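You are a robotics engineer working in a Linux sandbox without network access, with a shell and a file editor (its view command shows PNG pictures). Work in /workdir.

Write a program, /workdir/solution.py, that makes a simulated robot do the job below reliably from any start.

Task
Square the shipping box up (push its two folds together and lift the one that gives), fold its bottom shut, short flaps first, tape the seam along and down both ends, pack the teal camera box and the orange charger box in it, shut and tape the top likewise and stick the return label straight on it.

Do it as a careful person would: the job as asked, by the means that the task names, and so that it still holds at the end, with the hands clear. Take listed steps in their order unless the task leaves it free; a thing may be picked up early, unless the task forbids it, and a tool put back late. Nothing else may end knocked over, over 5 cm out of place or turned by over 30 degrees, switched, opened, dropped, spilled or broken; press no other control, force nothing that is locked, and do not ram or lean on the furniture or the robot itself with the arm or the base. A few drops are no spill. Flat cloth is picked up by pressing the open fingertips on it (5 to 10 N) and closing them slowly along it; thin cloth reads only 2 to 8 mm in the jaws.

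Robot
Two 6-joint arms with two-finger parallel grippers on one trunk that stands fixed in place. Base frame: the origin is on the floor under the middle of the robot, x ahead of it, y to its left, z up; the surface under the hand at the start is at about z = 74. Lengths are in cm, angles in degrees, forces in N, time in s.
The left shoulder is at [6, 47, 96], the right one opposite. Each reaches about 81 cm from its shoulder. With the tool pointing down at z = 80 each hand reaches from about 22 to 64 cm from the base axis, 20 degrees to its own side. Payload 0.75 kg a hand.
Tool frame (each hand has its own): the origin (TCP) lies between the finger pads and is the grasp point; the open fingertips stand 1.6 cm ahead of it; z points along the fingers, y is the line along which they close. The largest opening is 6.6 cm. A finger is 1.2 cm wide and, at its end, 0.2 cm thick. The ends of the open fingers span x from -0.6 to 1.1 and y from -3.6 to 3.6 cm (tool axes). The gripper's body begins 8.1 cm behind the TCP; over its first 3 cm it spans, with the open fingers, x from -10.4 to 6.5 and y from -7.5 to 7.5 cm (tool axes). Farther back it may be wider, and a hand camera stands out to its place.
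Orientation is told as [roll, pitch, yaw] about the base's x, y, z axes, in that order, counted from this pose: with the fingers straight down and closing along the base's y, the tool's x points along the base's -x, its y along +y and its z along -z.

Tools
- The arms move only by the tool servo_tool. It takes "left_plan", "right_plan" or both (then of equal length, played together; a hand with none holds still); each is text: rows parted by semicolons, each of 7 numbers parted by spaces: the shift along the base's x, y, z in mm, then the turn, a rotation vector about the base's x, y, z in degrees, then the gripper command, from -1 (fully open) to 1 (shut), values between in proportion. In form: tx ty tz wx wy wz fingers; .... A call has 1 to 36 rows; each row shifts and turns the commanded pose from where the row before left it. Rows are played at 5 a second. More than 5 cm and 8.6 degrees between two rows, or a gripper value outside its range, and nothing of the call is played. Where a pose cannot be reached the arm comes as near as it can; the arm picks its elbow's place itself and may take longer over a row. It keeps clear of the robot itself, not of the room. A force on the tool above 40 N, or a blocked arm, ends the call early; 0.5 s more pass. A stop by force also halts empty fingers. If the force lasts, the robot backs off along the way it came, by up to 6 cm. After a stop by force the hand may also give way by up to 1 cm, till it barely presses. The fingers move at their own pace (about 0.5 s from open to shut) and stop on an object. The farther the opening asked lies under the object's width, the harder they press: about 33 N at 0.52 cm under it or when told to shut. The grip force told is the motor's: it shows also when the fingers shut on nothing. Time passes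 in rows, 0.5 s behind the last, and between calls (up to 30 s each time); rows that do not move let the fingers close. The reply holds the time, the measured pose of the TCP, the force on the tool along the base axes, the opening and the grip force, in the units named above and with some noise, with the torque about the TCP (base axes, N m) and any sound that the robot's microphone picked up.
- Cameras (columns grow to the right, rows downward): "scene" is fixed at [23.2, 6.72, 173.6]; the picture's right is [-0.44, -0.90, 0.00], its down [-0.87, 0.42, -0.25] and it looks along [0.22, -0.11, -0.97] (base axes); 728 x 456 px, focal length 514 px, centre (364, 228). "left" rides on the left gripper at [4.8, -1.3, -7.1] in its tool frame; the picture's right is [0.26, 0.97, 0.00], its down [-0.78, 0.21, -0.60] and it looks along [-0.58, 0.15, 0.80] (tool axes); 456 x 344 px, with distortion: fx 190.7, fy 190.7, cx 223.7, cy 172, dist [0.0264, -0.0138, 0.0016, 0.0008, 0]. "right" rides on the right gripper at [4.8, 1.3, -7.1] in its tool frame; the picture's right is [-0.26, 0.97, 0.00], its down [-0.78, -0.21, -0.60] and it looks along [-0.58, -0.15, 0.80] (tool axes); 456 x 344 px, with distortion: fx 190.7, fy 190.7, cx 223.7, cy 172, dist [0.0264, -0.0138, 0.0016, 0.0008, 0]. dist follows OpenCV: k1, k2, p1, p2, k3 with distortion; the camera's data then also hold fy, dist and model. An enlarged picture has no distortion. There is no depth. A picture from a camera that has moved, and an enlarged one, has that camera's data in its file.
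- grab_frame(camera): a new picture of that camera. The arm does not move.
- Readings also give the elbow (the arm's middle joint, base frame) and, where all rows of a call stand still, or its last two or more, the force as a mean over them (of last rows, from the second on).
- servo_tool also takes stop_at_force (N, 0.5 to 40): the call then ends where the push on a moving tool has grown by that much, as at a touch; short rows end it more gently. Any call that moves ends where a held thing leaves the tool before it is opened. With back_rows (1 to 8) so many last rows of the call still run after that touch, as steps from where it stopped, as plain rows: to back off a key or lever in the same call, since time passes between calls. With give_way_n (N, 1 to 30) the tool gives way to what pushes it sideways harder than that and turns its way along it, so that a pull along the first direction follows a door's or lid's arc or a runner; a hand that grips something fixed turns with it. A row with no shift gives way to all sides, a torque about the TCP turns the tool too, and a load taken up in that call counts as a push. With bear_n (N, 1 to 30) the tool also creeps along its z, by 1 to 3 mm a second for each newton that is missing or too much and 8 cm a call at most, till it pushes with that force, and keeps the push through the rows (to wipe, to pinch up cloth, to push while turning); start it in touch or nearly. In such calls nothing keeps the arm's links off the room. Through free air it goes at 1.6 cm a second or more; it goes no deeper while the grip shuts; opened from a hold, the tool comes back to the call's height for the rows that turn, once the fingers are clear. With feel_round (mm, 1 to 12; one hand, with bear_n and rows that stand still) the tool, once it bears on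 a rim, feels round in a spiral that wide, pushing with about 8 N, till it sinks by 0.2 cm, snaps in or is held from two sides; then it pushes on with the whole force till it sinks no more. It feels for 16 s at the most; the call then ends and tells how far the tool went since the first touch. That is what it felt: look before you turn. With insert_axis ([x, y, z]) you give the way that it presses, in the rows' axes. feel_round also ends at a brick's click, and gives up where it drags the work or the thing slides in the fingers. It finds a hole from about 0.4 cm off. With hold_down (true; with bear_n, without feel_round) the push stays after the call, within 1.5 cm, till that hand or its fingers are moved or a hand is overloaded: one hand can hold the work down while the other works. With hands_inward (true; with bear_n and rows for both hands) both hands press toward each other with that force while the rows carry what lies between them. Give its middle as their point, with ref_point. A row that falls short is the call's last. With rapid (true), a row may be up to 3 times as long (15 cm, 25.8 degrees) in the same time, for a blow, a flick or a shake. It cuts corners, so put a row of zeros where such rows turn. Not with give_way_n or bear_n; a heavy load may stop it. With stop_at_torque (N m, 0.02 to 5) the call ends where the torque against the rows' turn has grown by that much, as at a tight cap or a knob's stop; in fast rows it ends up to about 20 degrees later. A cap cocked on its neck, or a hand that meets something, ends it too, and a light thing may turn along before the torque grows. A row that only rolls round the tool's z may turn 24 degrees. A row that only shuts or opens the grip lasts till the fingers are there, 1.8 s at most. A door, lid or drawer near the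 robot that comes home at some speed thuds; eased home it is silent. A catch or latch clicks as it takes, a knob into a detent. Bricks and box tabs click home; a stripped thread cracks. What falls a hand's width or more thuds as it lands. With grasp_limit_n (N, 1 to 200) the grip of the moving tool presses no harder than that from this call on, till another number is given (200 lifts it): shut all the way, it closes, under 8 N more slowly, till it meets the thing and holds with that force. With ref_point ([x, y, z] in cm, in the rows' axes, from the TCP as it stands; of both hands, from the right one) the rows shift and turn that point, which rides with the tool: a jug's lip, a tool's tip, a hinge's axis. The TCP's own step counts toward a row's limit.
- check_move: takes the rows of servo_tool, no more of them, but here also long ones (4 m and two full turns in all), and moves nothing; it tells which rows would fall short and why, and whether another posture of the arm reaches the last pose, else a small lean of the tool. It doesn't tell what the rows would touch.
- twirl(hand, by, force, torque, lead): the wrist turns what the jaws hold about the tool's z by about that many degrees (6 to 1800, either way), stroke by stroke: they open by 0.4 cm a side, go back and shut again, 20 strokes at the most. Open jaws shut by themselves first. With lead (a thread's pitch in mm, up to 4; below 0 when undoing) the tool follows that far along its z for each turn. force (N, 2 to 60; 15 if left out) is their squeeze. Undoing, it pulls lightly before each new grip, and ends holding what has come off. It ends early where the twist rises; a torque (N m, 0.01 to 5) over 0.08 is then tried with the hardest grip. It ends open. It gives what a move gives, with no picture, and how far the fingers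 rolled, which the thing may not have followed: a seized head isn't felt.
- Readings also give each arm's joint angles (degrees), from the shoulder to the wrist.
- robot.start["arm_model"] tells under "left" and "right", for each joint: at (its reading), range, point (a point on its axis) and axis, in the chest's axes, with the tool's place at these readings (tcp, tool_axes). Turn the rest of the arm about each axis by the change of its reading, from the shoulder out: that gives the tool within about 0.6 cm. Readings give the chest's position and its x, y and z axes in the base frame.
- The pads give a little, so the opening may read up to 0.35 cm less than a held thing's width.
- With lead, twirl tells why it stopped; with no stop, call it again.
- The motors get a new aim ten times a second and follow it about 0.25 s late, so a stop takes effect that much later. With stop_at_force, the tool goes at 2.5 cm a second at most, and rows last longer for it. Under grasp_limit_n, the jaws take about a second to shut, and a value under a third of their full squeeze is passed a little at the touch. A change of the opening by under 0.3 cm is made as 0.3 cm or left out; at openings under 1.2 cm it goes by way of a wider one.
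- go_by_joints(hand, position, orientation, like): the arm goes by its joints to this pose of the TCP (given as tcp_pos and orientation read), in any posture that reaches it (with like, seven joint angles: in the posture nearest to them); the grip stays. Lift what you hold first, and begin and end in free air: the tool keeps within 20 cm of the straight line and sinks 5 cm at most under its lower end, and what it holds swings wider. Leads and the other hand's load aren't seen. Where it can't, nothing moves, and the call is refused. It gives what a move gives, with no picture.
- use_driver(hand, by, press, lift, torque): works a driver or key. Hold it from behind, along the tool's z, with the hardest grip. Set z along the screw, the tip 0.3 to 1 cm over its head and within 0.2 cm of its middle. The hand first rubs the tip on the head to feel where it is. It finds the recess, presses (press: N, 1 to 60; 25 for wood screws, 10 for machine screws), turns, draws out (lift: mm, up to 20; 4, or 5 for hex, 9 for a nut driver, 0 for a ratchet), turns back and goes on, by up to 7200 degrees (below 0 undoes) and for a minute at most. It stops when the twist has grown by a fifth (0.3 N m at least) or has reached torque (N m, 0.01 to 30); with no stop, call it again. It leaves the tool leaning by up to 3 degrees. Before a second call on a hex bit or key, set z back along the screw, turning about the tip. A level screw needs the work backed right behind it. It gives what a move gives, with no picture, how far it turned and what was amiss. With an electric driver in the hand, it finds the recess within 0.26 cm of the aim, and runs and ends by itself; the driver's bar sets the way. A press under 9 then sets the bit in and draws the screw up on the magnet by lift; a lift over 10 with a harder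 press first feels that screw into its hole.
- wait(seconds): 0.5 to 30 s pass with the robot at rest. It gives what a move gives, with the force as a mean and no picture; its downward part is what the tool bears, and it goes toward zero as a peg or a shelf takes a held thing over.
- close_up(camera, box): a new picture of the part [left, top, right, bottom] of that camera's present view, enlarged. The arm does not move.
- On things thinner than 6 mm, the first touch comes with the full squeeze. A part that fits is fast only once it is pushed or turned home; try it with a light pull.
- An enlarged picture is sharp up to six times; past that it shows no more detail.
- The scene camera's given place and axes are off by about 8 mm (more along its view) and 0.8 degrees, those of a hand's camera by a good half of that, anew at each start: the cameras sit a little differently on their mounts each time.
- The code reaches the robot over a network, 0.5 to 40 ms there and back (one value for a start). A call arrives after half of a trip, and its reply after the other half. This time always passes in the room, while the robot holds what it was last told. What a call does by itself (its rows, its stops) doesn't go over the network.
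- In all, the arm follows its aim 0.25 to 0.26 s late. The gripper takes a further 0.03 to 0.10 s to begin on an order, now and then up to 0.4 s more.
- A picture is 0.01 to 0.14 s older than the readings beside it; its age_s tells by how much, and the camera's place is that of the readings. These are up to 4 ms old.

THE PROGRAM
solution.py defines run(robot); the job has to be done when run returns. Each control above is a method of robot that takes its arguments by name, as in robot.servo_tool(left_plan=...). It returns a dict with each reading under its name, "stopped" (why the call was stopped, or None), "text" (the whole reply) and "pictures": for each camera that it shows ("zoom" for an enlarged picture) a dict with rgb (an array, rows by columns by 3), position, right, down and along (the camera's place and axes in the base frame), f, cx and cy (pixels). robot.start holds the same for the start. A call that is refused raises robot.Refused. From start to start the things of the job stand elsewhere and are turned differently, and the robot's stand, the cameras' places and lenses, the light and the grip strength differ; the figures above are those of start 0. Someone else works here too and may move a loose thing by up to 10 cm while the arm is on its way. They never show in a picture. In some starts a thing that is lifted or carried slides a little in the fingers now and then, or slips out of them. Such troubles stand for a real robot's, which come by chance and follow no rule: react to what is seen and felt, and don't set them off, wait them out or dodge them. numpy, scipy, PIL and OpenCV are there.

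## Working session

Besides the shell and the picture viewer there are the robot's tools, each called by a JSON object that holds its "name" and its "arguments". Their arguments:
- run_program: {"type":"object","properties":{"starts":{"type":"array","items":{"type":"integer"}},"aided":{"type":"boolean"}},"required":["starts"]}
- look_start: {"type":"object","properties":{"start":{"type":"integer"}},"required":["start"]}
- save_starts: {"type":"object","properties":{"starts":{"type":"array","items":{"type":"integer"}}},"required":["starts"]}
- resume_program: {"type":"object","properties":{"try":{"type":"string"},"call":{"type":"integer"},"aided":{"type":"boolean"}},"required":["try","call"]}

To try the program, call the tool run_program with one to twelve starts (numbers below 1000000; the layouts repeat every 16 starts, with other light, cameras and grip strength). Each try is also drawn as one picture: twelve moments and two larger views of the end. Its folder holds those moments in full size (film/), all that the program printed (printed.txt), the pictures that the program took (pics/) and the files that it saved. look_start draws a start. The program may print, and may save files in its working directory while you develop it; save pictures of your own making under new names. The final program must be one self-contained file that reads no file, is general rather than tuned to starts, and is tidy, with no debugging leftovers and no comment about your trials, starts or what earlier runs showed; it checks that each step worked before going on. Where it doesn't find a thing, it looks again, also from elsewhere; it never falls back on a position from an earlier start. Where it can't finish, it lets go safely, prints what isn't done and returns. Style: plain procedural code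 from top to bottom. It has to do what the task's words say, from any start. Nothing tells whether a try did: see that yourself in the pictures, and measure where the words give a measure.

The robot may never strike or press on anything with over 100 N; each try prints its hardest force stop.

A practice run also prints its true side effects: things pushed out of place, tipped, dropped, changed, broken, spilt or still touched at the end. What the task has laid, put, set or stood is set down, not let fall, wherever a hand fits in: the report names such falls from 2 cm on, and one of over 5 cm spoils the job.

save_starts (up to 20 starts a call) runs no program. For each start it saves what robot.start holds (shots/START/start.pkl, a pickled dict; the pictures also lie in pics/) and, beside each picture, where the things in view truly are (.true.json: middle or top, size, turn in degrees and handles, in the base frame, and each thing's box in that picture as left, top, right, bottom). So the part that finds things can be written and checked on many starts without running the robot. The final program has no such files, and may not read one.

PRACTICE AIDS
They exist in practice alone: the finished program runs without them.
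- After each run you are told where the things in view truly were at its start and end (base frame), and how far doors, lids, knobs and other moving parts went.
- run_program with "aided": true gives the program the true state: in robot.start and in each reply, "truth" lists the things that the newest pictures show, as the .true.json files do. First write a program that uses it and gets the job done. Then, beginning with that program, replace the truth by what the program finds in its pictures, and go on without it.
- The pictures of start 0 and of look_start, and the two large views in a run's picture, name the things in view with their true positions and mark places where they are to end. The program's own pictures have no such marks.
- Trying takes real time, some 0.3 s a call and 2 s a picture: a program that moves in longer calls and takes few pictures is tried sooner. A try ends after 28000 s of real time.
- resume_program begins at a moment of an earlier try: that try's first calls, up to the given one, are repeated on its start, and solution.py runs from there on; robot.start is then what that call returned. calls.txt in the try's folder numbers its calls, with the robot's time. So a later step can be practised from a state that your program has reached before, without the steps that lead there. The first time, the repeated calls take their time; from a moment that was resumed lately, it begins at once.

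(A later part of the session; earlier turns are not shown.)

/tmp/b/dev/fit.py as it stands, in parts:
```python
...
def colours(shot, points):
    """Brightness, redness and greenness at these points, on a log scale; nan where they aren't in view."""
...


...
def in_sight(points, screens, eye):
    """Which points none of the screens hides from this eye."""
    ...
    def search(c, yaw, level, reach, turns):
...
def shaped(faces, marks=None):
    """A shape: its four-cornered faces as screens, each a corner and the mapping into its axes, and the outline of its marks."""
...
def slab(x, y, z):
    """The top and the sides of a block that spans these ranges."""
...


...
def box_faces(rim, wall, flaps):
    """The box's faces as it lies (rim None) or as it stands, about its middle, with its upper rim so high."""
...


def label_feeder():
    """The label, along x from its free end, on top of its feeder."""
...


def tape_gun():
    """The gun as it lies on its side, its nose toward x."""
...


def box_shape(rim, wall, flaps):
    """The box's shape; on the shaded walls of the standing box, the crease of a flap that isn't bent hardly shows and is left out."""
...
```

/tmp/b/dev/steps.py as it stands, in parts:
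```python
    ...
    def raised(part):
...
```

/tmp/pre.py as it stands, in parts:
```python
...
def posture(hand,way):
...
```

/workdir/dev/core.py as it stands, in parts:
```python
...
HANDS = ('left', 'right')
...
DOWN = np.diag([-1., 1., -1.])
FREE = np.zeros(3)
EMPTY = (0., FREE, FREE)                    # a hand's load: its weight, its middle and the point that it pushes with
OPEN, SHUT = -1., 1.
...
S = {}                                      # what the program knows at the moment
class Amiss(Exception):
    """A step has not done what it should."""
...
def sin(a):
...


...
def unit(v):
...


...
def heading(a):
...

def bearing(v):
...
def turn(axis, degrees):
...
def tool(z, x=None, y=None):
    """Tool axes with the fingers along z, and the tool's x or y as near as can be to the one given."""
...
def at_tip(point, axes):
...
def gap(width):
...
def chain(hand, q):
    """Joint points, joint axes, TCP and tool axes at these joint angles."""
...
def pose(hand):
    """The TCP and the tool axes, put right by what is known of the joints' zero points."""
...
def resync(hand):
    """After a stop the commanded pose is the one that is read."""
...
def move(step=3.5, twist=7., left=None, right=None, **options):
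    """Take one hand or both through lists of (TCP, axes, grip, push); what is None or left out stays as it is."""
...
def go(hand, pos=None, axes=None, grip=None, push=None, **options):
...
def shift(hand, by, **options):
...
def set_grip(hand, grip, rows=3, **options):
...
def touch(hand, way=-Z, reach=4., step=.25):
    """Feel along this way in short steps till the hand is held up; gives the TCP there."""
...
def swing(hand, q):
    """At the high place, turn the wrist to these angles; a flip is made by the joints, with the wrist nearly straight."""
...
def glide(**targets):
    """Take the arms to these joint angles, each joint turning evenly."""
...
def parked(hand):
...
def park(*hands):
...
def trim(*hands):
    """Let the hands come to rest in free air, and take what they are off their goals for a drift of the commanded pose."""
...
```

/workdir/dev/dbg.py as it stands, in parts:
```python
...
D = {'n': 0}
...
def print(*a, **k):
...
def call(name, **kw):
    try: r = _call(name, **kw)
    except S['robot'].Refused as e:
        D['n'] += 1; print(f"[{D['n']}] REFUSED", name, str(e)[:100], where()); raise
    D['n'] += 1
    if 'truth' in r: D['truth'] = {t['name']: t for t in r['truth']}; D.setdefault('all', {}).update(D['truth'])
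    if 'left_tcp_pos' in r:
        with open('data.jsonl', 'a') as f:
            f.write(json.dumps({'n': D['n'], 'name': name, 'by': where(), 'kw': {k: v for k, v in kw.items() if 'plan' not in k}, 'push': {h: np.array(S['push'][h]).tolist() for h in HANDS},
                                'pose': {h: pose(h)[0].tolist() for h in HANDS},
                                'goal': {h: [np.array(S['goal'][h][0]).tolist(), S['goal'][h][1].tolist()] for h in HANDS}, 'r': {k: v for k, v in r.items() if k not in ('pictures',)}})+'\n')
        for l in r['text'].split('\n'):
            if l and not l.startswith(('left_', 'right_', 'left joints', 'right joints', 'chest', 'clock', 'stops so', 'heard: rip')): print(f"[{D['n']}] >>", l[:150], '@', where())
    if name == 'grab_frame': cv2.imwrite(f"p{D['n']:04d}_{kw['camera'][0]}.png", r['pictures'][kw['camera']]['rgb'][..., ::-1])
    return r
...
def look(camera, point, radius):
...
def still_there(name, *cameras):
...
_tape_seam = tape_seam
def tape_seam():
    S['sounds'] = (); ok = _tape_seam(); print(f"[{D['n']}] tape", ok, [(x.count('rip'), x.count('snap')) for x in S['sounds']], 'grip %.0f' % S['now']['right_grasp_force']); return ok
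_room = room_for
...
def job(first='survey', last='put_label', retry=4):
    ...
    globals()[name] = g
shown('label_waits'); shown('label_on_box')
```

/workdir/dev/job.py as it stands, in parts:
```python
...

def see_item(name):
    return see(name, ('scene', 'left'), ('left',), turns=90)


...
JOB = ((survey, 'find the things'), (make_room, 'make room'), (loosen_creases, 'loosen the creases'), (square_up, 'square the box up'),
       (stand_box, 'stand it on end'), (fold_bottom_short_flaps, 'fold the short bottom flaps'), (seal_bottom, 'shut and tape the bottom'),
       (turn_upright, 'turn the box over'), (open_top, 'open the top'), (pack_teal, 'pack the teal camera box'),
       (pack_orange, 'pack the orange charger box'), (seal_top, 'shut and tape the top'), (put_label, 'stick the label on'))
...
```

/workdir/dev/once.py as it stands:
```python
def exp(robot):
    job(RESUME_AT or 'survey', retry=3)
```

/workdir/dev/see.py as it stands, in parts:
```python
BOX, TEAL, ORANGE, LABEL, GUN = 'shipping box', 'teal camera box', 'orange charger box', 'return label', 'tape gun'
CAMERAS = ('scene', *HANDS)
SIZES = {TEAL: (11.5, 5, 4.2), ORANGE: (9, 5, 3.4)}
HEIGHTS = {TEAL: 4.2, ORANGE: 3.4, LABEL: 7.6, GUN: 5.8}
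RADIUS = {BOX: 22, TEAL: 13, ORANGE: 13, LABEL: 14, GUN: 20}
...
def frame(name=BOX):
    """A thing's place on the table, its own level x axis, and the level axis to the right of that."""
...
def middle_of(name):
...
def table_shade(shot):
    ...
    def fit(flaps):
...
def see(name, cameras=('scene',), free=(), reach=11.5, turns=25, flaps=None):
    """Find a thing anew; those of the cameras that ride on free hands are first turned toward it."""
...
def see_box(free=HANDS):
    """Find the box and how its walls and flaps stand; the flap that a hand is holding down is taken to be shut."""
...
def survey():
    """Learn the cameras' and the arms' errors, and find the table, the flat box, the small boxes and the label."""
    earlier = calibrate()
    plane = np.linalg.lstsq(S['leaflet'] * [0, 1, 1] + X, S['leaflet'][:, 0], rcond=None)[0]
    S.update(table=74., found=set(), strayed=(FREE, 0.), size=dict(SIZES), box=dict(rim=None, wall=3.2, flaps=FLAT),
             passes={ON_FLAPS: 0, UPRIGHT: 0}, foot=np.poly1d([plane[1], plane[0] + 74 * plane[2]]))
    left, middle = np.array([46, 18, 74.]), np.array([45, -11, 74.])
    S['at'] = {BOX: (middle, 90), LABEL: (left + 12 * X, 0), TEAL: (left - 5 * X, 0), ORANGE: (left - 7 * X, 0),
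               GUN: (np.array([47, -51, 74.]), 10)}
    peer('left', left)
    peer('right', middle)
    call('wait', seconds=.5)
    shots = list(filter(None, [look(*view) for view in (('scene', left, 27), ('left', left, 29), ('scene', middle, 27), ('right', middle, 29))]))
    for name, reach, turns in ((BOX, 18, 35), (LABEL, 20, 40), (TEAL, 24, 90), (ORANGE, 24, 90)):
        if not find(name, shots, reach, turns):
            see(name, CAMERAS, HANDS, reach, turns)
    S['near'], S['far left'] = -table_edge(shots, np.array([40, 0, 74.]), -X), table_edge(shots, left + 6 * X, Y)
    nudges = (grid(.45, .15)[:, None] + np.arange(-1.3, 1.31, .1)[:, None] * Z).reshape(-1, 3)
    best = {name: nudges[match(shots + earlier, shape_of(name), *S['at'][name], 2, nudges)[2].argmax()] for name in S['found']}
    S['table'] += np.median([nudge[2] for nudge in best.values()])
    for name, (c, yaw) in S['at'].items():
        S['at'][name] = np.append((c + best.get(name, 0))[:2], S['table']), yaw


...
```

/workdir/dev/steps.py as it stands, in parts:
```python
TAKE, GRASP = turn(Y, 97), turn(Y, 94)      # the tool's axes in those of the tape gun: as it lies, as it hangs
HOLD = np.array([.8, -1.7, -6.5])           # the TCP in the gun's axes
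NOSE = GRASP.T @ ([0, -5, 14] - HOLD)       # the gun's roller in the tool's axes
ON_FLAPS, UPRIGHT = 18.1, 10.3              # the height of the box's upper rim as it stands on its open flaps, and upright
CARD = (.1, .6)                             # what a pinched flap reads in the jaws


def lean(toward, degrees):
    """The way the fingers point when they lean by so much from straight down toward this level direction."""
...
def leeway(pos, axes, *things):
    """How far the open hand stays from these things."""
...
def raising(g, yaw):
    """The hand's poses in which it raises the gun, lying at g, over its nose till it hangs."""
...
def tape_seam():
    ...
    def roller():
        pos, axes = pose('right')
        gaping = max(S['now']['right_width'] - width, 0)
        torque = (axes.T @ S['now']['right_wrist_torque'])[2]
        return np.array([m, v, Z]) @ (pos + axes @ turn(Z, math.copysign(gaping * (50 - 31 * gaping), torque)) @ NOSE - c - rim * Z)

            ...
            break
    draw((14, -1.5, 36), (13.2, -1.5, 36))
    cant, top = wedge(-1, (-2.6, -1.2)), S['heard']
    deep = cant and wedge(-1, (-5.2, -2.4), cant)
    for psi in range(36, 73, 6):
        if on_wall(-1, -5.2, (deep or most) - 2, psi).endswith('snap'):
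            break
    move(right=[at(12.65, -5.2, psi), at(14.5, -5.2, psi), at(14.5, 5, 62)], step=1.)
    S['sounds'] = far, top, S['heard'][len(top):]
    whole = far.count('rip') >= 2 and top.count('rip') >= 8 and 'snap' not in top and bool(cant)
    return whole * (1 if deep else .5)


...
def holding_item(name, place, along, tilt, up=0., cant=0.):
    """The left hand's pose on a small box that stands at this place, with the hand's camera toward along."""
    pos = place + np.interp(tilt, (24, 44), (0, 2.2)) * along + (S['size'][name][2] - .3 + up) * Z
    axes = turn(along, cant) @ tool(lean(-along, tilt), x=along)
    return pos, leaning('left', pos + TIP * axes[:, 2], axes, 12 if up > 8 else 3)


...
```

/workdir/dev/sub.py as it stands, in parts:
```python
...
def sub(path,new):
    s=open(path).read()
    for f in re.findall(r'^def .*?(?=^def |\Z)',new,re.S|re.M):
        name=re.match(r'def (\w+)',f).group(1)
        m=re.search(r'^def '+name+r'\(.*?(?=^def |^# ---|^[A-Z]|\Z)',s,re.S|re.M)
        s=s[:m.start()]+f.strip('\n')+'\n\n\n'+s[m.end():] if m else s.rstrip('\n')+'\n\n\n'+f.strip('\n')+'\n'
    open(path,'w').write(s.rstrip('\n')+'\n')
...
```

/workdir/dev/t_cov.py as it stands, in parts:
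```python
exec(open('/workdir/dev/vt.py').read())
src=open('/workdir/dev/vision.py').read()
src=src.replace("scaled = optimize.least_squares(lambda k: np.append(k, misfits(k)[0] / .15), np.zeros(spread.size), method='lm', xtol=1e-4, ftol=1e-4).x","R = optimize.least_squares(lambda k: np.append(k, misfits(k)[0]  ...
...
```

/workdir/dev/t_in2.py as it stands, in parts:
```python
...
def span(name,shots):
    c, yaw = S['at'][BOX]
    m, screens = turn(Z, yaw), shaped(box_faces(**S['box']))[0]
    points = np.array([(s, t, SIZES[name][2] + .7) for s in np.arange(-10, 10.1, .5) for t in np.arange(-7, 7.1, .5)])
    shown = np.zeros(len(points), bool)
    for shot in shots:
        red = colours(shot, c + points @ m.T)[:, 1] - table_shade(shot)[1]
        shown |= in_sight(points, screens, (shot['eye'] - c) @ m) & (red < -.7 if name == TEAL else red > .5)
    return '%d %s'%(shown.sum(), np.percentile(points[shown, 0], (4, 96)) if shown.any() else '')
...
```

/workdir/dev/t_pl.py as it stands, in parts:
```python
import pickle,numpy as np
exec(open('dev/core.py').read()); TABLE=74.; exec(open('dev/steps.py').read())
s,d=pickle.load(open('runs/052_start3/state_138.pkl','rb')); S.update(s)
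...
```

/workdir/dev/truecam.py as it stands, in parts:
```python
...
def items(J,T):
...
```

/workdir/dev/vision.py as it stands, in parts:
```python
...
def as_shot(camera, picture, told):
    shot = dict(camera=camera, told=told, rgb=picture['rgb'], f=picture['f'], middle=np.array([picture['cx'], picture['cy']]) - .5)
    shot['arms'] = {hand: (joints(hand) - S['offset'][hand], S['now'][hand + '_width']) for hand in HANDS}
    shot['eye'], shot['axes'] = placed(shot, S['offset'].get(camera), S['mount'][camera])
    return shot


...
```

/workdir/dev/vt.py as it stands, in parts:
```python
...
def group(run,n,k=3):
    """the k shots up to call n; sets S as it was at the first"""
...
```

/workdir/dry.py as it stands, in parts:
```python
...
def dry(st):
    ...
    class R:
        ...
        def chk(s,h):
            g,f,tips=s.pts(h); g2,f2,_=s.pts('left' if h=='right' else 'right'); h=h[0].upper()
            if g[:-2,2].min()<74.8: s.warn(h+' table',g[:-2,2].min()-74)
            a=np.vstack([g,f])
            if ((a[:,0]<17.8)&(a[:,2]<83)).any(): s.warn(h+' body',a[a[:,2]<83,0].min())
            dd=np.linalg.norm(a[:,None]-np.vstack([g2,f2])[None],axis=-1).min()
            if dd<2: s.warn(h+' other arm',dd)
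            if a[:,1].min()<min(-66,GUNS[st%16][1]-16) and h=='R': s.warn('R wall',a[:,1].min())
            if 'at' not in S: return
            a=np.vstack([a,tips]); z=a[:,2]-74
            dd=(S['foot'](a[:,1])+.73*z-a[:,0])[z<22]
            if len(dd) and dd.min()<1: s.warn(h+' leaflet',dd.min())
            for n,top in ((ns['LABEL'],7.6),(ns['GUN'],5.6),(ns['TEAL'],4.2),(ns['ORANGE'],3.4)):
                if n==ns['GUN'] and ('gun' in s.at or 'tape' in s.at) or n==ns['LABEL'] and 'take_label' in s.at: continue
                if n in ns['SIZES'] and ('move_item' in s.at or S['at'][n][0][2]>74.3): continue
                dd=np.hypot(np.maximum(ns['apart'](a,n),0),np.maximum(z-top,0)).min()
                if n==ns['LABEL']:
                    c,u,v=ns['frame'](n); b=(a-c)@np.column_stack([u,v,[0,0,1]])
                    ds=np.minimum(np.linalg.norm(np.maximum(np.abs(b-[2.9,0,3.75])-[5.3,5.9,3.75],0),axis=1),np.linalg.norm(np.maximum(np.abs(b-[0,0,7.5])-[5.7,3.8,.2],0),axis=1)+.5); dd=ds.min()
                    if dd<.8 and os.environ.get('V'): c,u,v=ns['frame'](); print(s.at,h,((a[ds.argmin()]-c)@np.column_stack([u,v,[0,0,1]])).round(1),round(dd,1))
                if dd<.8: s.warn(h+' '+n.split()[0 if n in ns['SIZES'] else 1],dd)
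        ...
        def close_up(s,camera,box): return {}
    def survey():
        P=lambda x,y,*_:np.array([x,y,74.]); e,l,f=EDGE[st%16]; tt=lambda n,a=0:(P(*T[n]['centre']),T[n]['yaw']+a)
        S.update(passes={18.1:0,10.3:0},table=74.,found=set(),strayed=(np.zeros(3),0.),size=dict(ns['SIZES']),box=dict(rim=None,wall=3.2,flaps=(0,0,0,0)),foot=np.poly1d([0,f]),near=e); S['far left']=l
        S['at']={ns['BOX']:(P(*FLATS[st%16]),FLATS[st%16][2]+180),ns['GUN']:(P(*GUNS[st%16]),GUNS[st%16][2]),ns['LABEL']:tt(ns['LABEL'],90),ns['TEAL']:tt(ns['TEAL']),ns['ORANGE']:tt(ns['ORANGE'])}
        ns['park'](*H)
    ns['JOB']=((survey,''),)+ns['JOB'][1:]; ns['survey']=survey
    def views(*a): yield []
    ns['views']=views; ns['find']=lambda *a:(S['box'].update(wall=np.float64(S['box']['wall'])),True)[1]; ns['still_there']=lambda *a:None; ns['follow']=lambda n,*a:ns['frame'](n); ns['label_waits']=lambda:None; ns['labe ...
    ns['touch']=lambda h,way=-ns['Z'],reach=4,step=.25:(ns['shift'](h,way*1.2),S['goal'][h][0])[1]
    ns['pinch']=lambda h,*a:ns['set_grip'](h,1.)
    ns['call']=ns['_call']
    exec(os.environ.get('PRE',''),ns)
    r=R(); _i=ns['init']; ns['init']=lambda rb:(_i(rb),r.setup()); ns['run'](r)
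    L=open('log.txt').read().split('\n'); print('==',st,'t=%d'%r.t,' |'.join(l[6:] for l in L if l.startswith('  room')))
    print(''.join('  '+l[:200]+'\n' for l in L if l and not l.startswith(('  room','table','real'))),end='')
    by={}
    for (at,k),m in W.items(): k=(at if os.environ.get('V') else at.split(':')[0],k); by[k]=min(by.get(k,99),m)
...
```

```bash
cd /workdir; python3 dev/sub.py core <<'E'
def call(name, **arguments):
    try:
        reply = getattr(S['robot'], name)(**arguments)
    except S['robot'].Refused as refusal:
        raise Amiss(refusal) from None
    if 'left_tcp_pos' in reply:
        S['now'] = reply
        S['heard'] += str(reply.get('heard') or '')
    return reply

def by_joints(hand, q):
    """Send the arm to these joint angles; tells whether it went."""
    like = q - S['offset'][hand]
    pos, axes = chain(hand, like)[2:]
    try:
        call('go_by_joints', hand=hand, position=pos.tolist(), like=np.insert(like, 2, 0).tolist(),
             orientation=Rotation.from_matrix(axes @ DOWN).as_euler('xyz', degrees=True).tolist())
    except Amiss:
        return False
    resync(hand)
    S['aim'][hand] = pos, axes
    return True

def begin(robot):
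    start = robot.start
    S.update(robot=robot, now=start, heard='', held={}, aim={}, goal={}, joints={}, lead={}, push={}, grip=dict.fromkeys(HANDS, OPEN))
    S['first'] = {name: value for name, value in start.items() if name.startswith(HANDS)}
    S['shoulder'] = {hand: np.array(start['chest position']) + start['arm_model'][hand]['point'][1] for hand in HANDS}
    S['offset'] = dict.fromkeys(HANDS, np.zeros(6))
    S['load'] = dict.fromkeys(HANDS, EMPTY)
    S['cameras'] = start['pictures']
    S['mount'] = dict.fromkeys(S['cameras'], np.zeros(6))
    for hand in HANDS:
        resync(hand)

def opening(hand):
    return S['now'][hand + '_width']

def expect(good, trouble):
    if not good:
        raise Amiss(trouble)

def pinch(hand, least, most, what):
    """Shut the fingers, and see that they hold something between so thin and so thick."""
    if S['grip'][hand] != SHUT:
        set_grip(hand, SHUT, 5)
    expect(least < opening(hand) < most, 'the fingers missed ' + what)

def let_go(*hands):
    """Set down what is held, draw the hands back and up from the work, and park them.

    What a hand has set down or lost is from then on expected under that hand."""
    hands, ways = hands or HANDS, {}
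    for hand in hands:
        if hand in S['held']:
            if opening(hand) > 1:
                go(hand, push=FREE)
                touch(hand, reach=30, step=.7)
            name, S['load'][hand] = S['held'].pop(hand), EMPTY
            S['at'][name] = np.append(pose(hand)[0][:2], S['table']), S['at'][name][1]
        if not parked(hand):
            (pos, axes), width = pose(hand), opening(hand)
            back = pos - 5 * axes[:, 2] + Z
            ways[hand] = [(pos, axes, gap(min(width + 1.5, 6.6)) if width > .1 else None, FREE)] * 3 + [(back,), (back + 7 * Z,)]
    if ways:
        move(**ways, step=1.5)
    park(*hands)

def ready(**ways):
    """By way of the high place at their sides, bring hands to the first of these poses, in the posture that suits the rest."""
    postures = {hand: posture(hand, way)[0] for hand, way in ways.items()}
    expect(all(q is not None for q in postures.values()), 'the work is out of reach')
    park(*ways)
    for hand, q in postures.items():
        swing(hand, q)
    glide(**postures)
    trim(*ways)
E
python3 dev/sub.py see <<'E'
def shape_of(name):
    if name == BOX:
        return box_shape(**S['box'])
    if name in SIZES:
        length, width, height = SIZES[name]
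        return shaped(slab((-length / 2, length / 2), (-width / 2, width / 2), (0, height)))
    return label_feeder() if name == LABEL else tape_gun()

def see_item(name):
    return see(name, ('scene', 'left'), ('left',), turns=90)

def see_gun():
    """Find the tape gun; if the robot has had it, note how far it has come to lie from its own place."""
    see(GUN, ('scene', 'right'), ('right',))
    if S['home']:
        S['strayed'], S['home'] = [now - was for now, was in zip(S['at'][GUN], S['home'])], None

def span_inside(name):
    """From where to where along the open shipping box a small box shows its colour in there; None if it doesn't."""
    c, yaw = S['at'][BOX]
    m, screens = turn(Z, yaw), shaped(box_faces(**S['box']))[0]
    points = np.array([(s, t, FLOOR + HEIGHTS[name]) for s in np.arange(-10, 10.1, .5) for t in np.arange(-7, 7.1, .5)])
    shown = np.zeros(len(points), bool)
    for shot in filter(None, [look(camera, middle_of(BOX), RADIUS[BOX]) for camera in CAMERAS]):
        red = colours(shot, c + points @ m.T)[:, 1] - table_shade(shot)[1]
        shown |= in_sight(points, screens, (shot['eye'] - c) @ m) & (red < -.7 if name == TEAL else red > .5)
    return tuple(np.percentile(points[shown, 0], (4, 96))) if shown.sum() > 50 else None

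def is_packed(name):
    """Tell whether a small box lies in the shipping box; if it doesn't show in there, find it."""
    if span_inside(name):
        return True
    c, u, v = frame()
    off = see_item(name)[0] - c
    return abs(off @ u) < 10 and abs(off @ v) < 6
E
python3 dev/sub.py steps <<'E'
def pinning(c, u, v):
    """The poses in which the right fingertips come down on the lower long flap of the flat box, leant well back."""
    pin = c - 8.8 * u - 8.3 * v
    ways = [[(at_tip(pin + off, axes), axes) for off in (5 * Z - 3 * v, 1.6 * Z, .4 * Z)]
            for aside, slant in ((.3, 42), (.6, 42), (1, 46), (1, 42), (1, 38), (1, 34), (1, 30), (1, 25))
            for axes in [tool(lean(unit(v + aside * u), slant), x=-u)]]
    return max(ways, key=lambda way: min(posture('right', way)[1], 3))[:2]

def take_gun():
    """Grip the lying gun by its handle and raise it."""
    way = raising(*S['at'][GUN])
    start, axes = way[0]
    ready(right=[(start + 12 * Z, axes), *way])
    still_there(GUN, 'scene', 'right')
    move(right=[(start - 5 * axes[:, 2], None, OPEN), (start,)], step=1.5)
    pinch('right', 1.8, 2.8, 'the tape gun')
    S['held']['right'], S['home'] = GUN, [now - strayed for now, strayed in zip(S['at'][GUN], S['strayed'])]
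    for part in (way[:3], way[3:6], way[6:]):
        move(right=part, step=1.2, twist=4)
    S['load']['right'] = (5.5, GRASP.T @ -HOLD, NOSE)
    shift('right', 12 * Z, step=1.5)

def return_gun():
    """Lay the gun down in its own place, the way that it was raised."""
    way, up = raising(*S['home']), S['goal']['right'][0] + 2.5 * Z
    pos, axes = way[-1]
    move(right=[(up, None, None, FREE), (up - max(up[1] + 32, 0) * Y,), (pos + 8 * Z, axes), (pos + 1.5 * Z,)], step=2, twist=5)
    S['load']['right'] = EMPTY
    move(right=way[::-1], step=1.2, twist=4)
    set_grip('right', OPEN)
    S['at'][S['held'].pop('right')] = tuple(S['home'])
    shift('right', 12 * Z)

def use_gun(work):
    """Take the tape gun, do this work with it, and lay it back in its place; gives what the work gives, or 0."""
    for _ in range(3):
        see_gun()
        done = 0
        try:
            take_gun()
            done = work()
        except Amiss as trouble:
            print('Trouble:', trouble)
        if S['home'] and opening('right') > 1:
            return_gun()
        else:
            let_go('right')
        if S['home']:
            see_gun()
            return done
    raise Amiss('the tape gun cannot be taken')

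def move_item(name, tilts, lift, drop):
    """Take a small box by its long sides, lift it so high, and set it down by the way that drop gives for the hand's tilt."""
    place, along, _ = frame(name)
    _, width, height = SIZES[name]
    ways = [[holding_item(name, place, side * along, tilt, up) for up in (9, 0, lift)] + drop(tilt) for tilt in tilts for side in (1, -1)]
    way = max(ways, key=lambda way: min(posture('left', way)[1], 15) - 60 * abs(way[1][1][2, 1])
              + 15 * min(leeway(*way[1], *(HEIGHTS.keys() - {name})), 1.2))
    ready(left=way)
    move(left=[(way[1][0] + 4.5 * Z, way[1][1], OPEN)], step=2)
    still_there(name, 'scene', 'left')
    move(left=way[1:2], step=.8)
    pinch('left', height - .6, width + .3, 'the ' + name)
    S['held']['left'] = name
    move(left=[(way[1][0] + 3 * Z,), *way[2:4]], step=2, twist=6)
    move(left=way[4:-1], step=1.2)
    go('left', way[-1][0] + Z, way[-1][1], step=.7)
    touch('left', reach=3)
    set_grip('left', gap(width + .8))
    S['at'][S['held'].pop('left')] = np.append(way[-1][0][:2], S['table']), bearing(way[-1][1][:, 1]) + 90
    move(left=way[-2:2:-1], step=1.5)

def set_aside(name, to, yaw):
    move_item(name, (14, 24, 34, 44), 10, lambda tilt: [holding_item(name, to, heading(yaw), tilt, up) for up in (10, 3, 0)])

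def pack(name, slot, height):
    """Set a small box down crosswise in the shipping box, so far along from its middle and so high over its floor.

    Near the wall the hand is canted away from it."""
    (c, u, v), cant = frame(), 13 * (slot > 3.5)
    way = [holding_item(name, c + s * u - v + FLOOR * Z, v, 14, up + 2.5 * sin(cant), cant)
           for s, up in ((slot / 2, 19), (slot / 2, 12), (slot / 2, height + 5), (slot, height + 5), (slot, height))]
    move_item(name, (14,), 19, lambda tilt: way)
E
python3 dev/sub.py job <<'E'
def pack_item(name, slot, height=0.):
    if not is_packed(name):
        pack(name, slot, height)
        see_box()
        expect(is_packed(name), 'the %s is not in the box' % name)

def pack_teal():
    pack_item(TEAL, 4.8)

def pack_orange():
    """Pack the orange box beside the teal one; on top of it, if that has come to lie so that it leaves no room."""
    span = span_inside(TEAL)
    room = {slot: min(max(span[0] - slot, slot - span[1]), 3) if span else 3 for slot in (-1.1, -3.5, 4.8)}
    slot = max(room, key=room.get)
    pack_item(ORANGE, slot, HEIGHTS[TEAL] * (room[slot] < 2.3))

def attempt(step, times=4):
    """Try a step a few times, letting go and looking at the box anew after each trouble; tells whether it worked."""
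    for tries in range(times):
        try:
            if tries:
                let_go()
                if step not in (survey, let_go):
                    see_box()
            step()
            return True
        except (Amiss, ValueError, cv2.error) as trouble:
            print('Trouble:', trouble)
    return False
E
python3 - <<'E'
import re
def edit(p,*pairs):
    s=open(p).read()
    for a,b in pairs:
        assert a in s,(p,a)
        s=s.replace(a,b)
    open(p,'w').write(s)
def cut(p,*names):
    s=open(p).read(); out=[]
    for name in names:
        m=re.search(r'^def '+name+r'\(.*?(?=^def |^# ---|^[A-Z]|\Z)',s,re.S|re.M); out.append(m.group(0)); s=s[:m.start()]+s[m.end():]
    open(p,'w').write(s.rstrip('\n')+'\n'); return out
cut('dev/job.py','expect','see_item','inside','use_gun','see_gun')
edit('dev/see.py',("S['size'][name]","SIZES[name]"),("size=dict(SIZES), ","home=None, "),
     ("SIZES = {","ON_FLAPS, UPRIGHT = 18.1, 10.3              # the height of the box's upper rim as it stands on its open flaps, and upright\nFLOOR = .7                                  # the height of its floor\nSIZES = {"))
edit('dev/steps.py',("S['size'][name]","SIZES[name]"),("ON_FLAPS, UPRIGHT = 18.1, 10.3              # the height of the box's upper rim as it stands on its open flaps, and upright\n",""),
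     ("    S['sounds'] = far, top, S['heard'][len(top):]\n",""),("S['now']['right_width']","opening('right')"))
edit('dev/job.py',("S['size'][name]","SIZES[name]"))
edit('dev/vision.py',("S['now'][hand + '_width']","opening(hand)"))
edit('dev/dbg.py',("except S['robot'].Refused as e:","except Amiss as e:"),
 ("    S['sounds'] = (); ok = _tape_seam(); print(f\"[{D['n']}] tape\", ok, [(x.count('rip'), x.count('snap')) for x in S['sounds']],",
  "    D['heard'] = ''; ok = _tape_seam(); print(f\"[{D['n']}] tape\", ok, D['heard'].replace('rip', 'r').replace('snap', 'S').replace(', ', ''),"),
 ("    D['n'] += 1\n    if 'truth'","    D['n'] += 1; D['heard'] = D.get('heard', '')+str(r.get('heard') or '')\n    if 'truth'"),
 ("shown('label_waits');","shown('span_inside'); shown('label_waits');"))
edit('dry.py',("size=dict(ns['SIZES']),","home=None,"),("S['taped']=True;","S['taped']=True; ns['span_inside']=lambda n:None; ns['see_item']=ns['frame'];"),
 ("S['at'][n][0][2]>74.3","np.linalg.norm(S['at'][n][0]-S['at'][ns['BOX']][0])<9 or 'passes' in S and S['box']['rim']==10.3 and 'pack' not in s.at and 'open_top' not in s.at and 'turn' not in s.at"),
 ("ns['pinch']=lambda h,*a:ns['set_grip'](h,1.)","ns['pinch']=lambda h,*a:ns['set_grip'](h,1.); ns['opening']=lambda h:2.3 if h in S['held'] else S['now'][h+'_width']"))
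E
grep -n "S\['held'\]\|S\['size'\]" dev/{core,vision,fit,see,steps,job}.py; python3 build.py dev/once.py && ./d 0 1 2 3 5 6 8 9 11 13 14 | sed 's/\[0\] tape [01][^g]*grip 30//g'
```

```text
dev/core.py:370:        if hand in S['held']:
dev/core.py:374:            name, S['load'][hand] = S['held'].pop(hand), EMPTY
dev/steps.py:437:    S['held']['right'], S['home'] = GUN, [now - strayed for now, strayed in zip(S['at'][GUN], S['strayed'])]
dev/steps.py:531:    S['at'][S['held'].pop('right')] = tuple(S['home'])
dev/steps.py:580:    S['held']['left'] = name
dev/steps.py:586:    S['at'][S['held'].pop('left')] = np.append(way[-1][0][:2], S['table']), bearing(way[-1][1][:, 1]) + 90

 0 t=1198      slide_flat/ slide_flat/ push_folds: L table 0.2 
 1 t=1168      slide_flat/ slide_flat/let_go: L body 17.3; slide_flat/ crack_walls: R table 0.8; push_folds: L table 0.2 
 2 t=1185      slide_flat/ slide_flat/ push_folds: L table 0.2 
 3 t=1131      slide_flat/ push_folds: L table 0.2 
 5 t=1152      slide_flat/ push_folds: L table 0.2 
 6 t=1184      slide_flat/ slide_flat/ push_folds: L table 0.2 
 8 t=1202      slide_flat/ slide_flat/ crack_walls: R body 17.4; push_folds: L table 0.2 
 9 t=1187      slide_flat/ slide_flat/ crack_walls: L other arm 1.4; push_folds: L table 0.2 
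 11 t=1167      slide_flat/ slide_flat/ push_folds: L table 0.2 
 13 t=1166      slide_flat/drag_flat: left LIMIT1 -4.3; slide_flat/ slide_flat/ push_folds: L table 0.2 
 14 t=1138      slide_flat/ push_folds: L table 0.2 
```

```bash
cd /workdir; V=1 python3 dry.py 8 | tr ';' '\n' | grep crack; cat > dev/order.py <<'E'
import re
def order(p,head,plan):
    s=open(p).read()
    defs={m.group(1):m.group(0).rstrip('\n') for m in re.finditer(r'^def (\w+)\(.*?(?=^def |^# ---|^[A-Z]|\Z)',s,re.S|re.M)}
    job=re.search(r'^JOB = .*?(?=^def )',s,re.S|re.M)
    if job: defs['JOB']=job.group(0).rstrip('\n')
    if head is None: head=s[:re.search(r'^(def |# ---)',s,re.M).start()]
    out=[head.rstrip('\n')] if head.strip() else []
    for title,names in plan:
        for k,n in enumerate(names.split()): out.append((f'# {"-"*64} {title}\n\n' if k==0 else '')+defs.pop(n))
    assert not defs,defs.keys()
    open(p,'w').write('\n\n\n'.join(out)+'\n')
if __name__=='__main__':
    s=open('dev/job.py').read(); m=re.search(r'^def slide_flat\(.*?(?=^def |\Z)',s,re.S|re.M)
    order('dev/core.py',None,[('geometry','expect sin cos unit wrap heading bearing turn turn_between between tool at_tip gap'),
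      ("the arms' model",'chain solve slack trace posture leaning'),
      ('the readings','call reading joints pose force opening resync begin'),
      ('moving the soft arms','aim_for row_to move go shift creep touch set_grip pinch trim'),
      ('changing postures','glide by_joints swing parked park ready let_go')])
    order('dev/fit.py',None,[('finding shapes by their edges','arms_in prepare pixels_of colours outline in_sight match without grid locate'),
      ("the things' shapes",'shaped slab disc carton box_faces box_shape tape_strip label_feeder tape_gun')])
    order('dev/see.py',None,[('where the things are','shape_of frame middle_of apart table_shade coloured read_walls read_flap tape_shows find views see see_box see_item see_gun still_there follow span_inside is_packed label_waits label_on_box table_edge survey')])
    order('dev/steps.py',None,[('choosing poses','lean leeway merit either_roll'),
      ('squaring the box','drag_flat bend_back_flap pinning crack_walls on_fold push_folds'),
      ('moving the open box','stand_up carry turn_over'),
      ('folding the flaps','crease_short_flaps on_short_flap fold_short_flaps long_flaps pinching pinch_long_flaps spread_long_flaps on_long_flap push_long_flap hold_seam shut_bottom shut_top'),
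      ('taping','gun_axes raising take_gun return_gun use_gun tape_seam'),
      ('the small boxes','holding_item move_item set_aside pack'),
      ('the label','holding_label take_label stick_label')])
    order('dev/job.py',None,[('places for the work','room_for rectangle flat_room standing_room folding_place taping_place off_by'),
      ('the job','make_room slide_flat loosen_creases square_up stand_box fold_bottom_short_flaps tape seal_bottom turn_upright open_top pack_item pack_teal pack_orange seal_top put_label JOB attempt run')])
E
./bk pre_order; python3 dev/order.py; python3 build.py dev/once.py && ./d 0 | sed 's/\[0\] tape [01][^g]*grip 30//g'; awk 'length>140{print FILENAME": "FNR": "length}' dev/{core,vision,fit,see,steps,job}.py
```

```text
 crack_walls:1178: R body 17.4

 0 t=1198      slide_flat/ slide_flat/ push_folds: L table 0.2 
dev/core.py: 16: 142
dev/core.py: 154: 143
dev/vision.py: 154: 148
dev/see.py: 252: 145
dev/steps.py: 46: 145
dev/steps.py: 73: 143
dev/steps.py: 193: 143
dev/steps.py: 241: 141
dev/steps.py: 285: 148
dev/steps.py: 650: 148
dev/job.py: 31: 151
```

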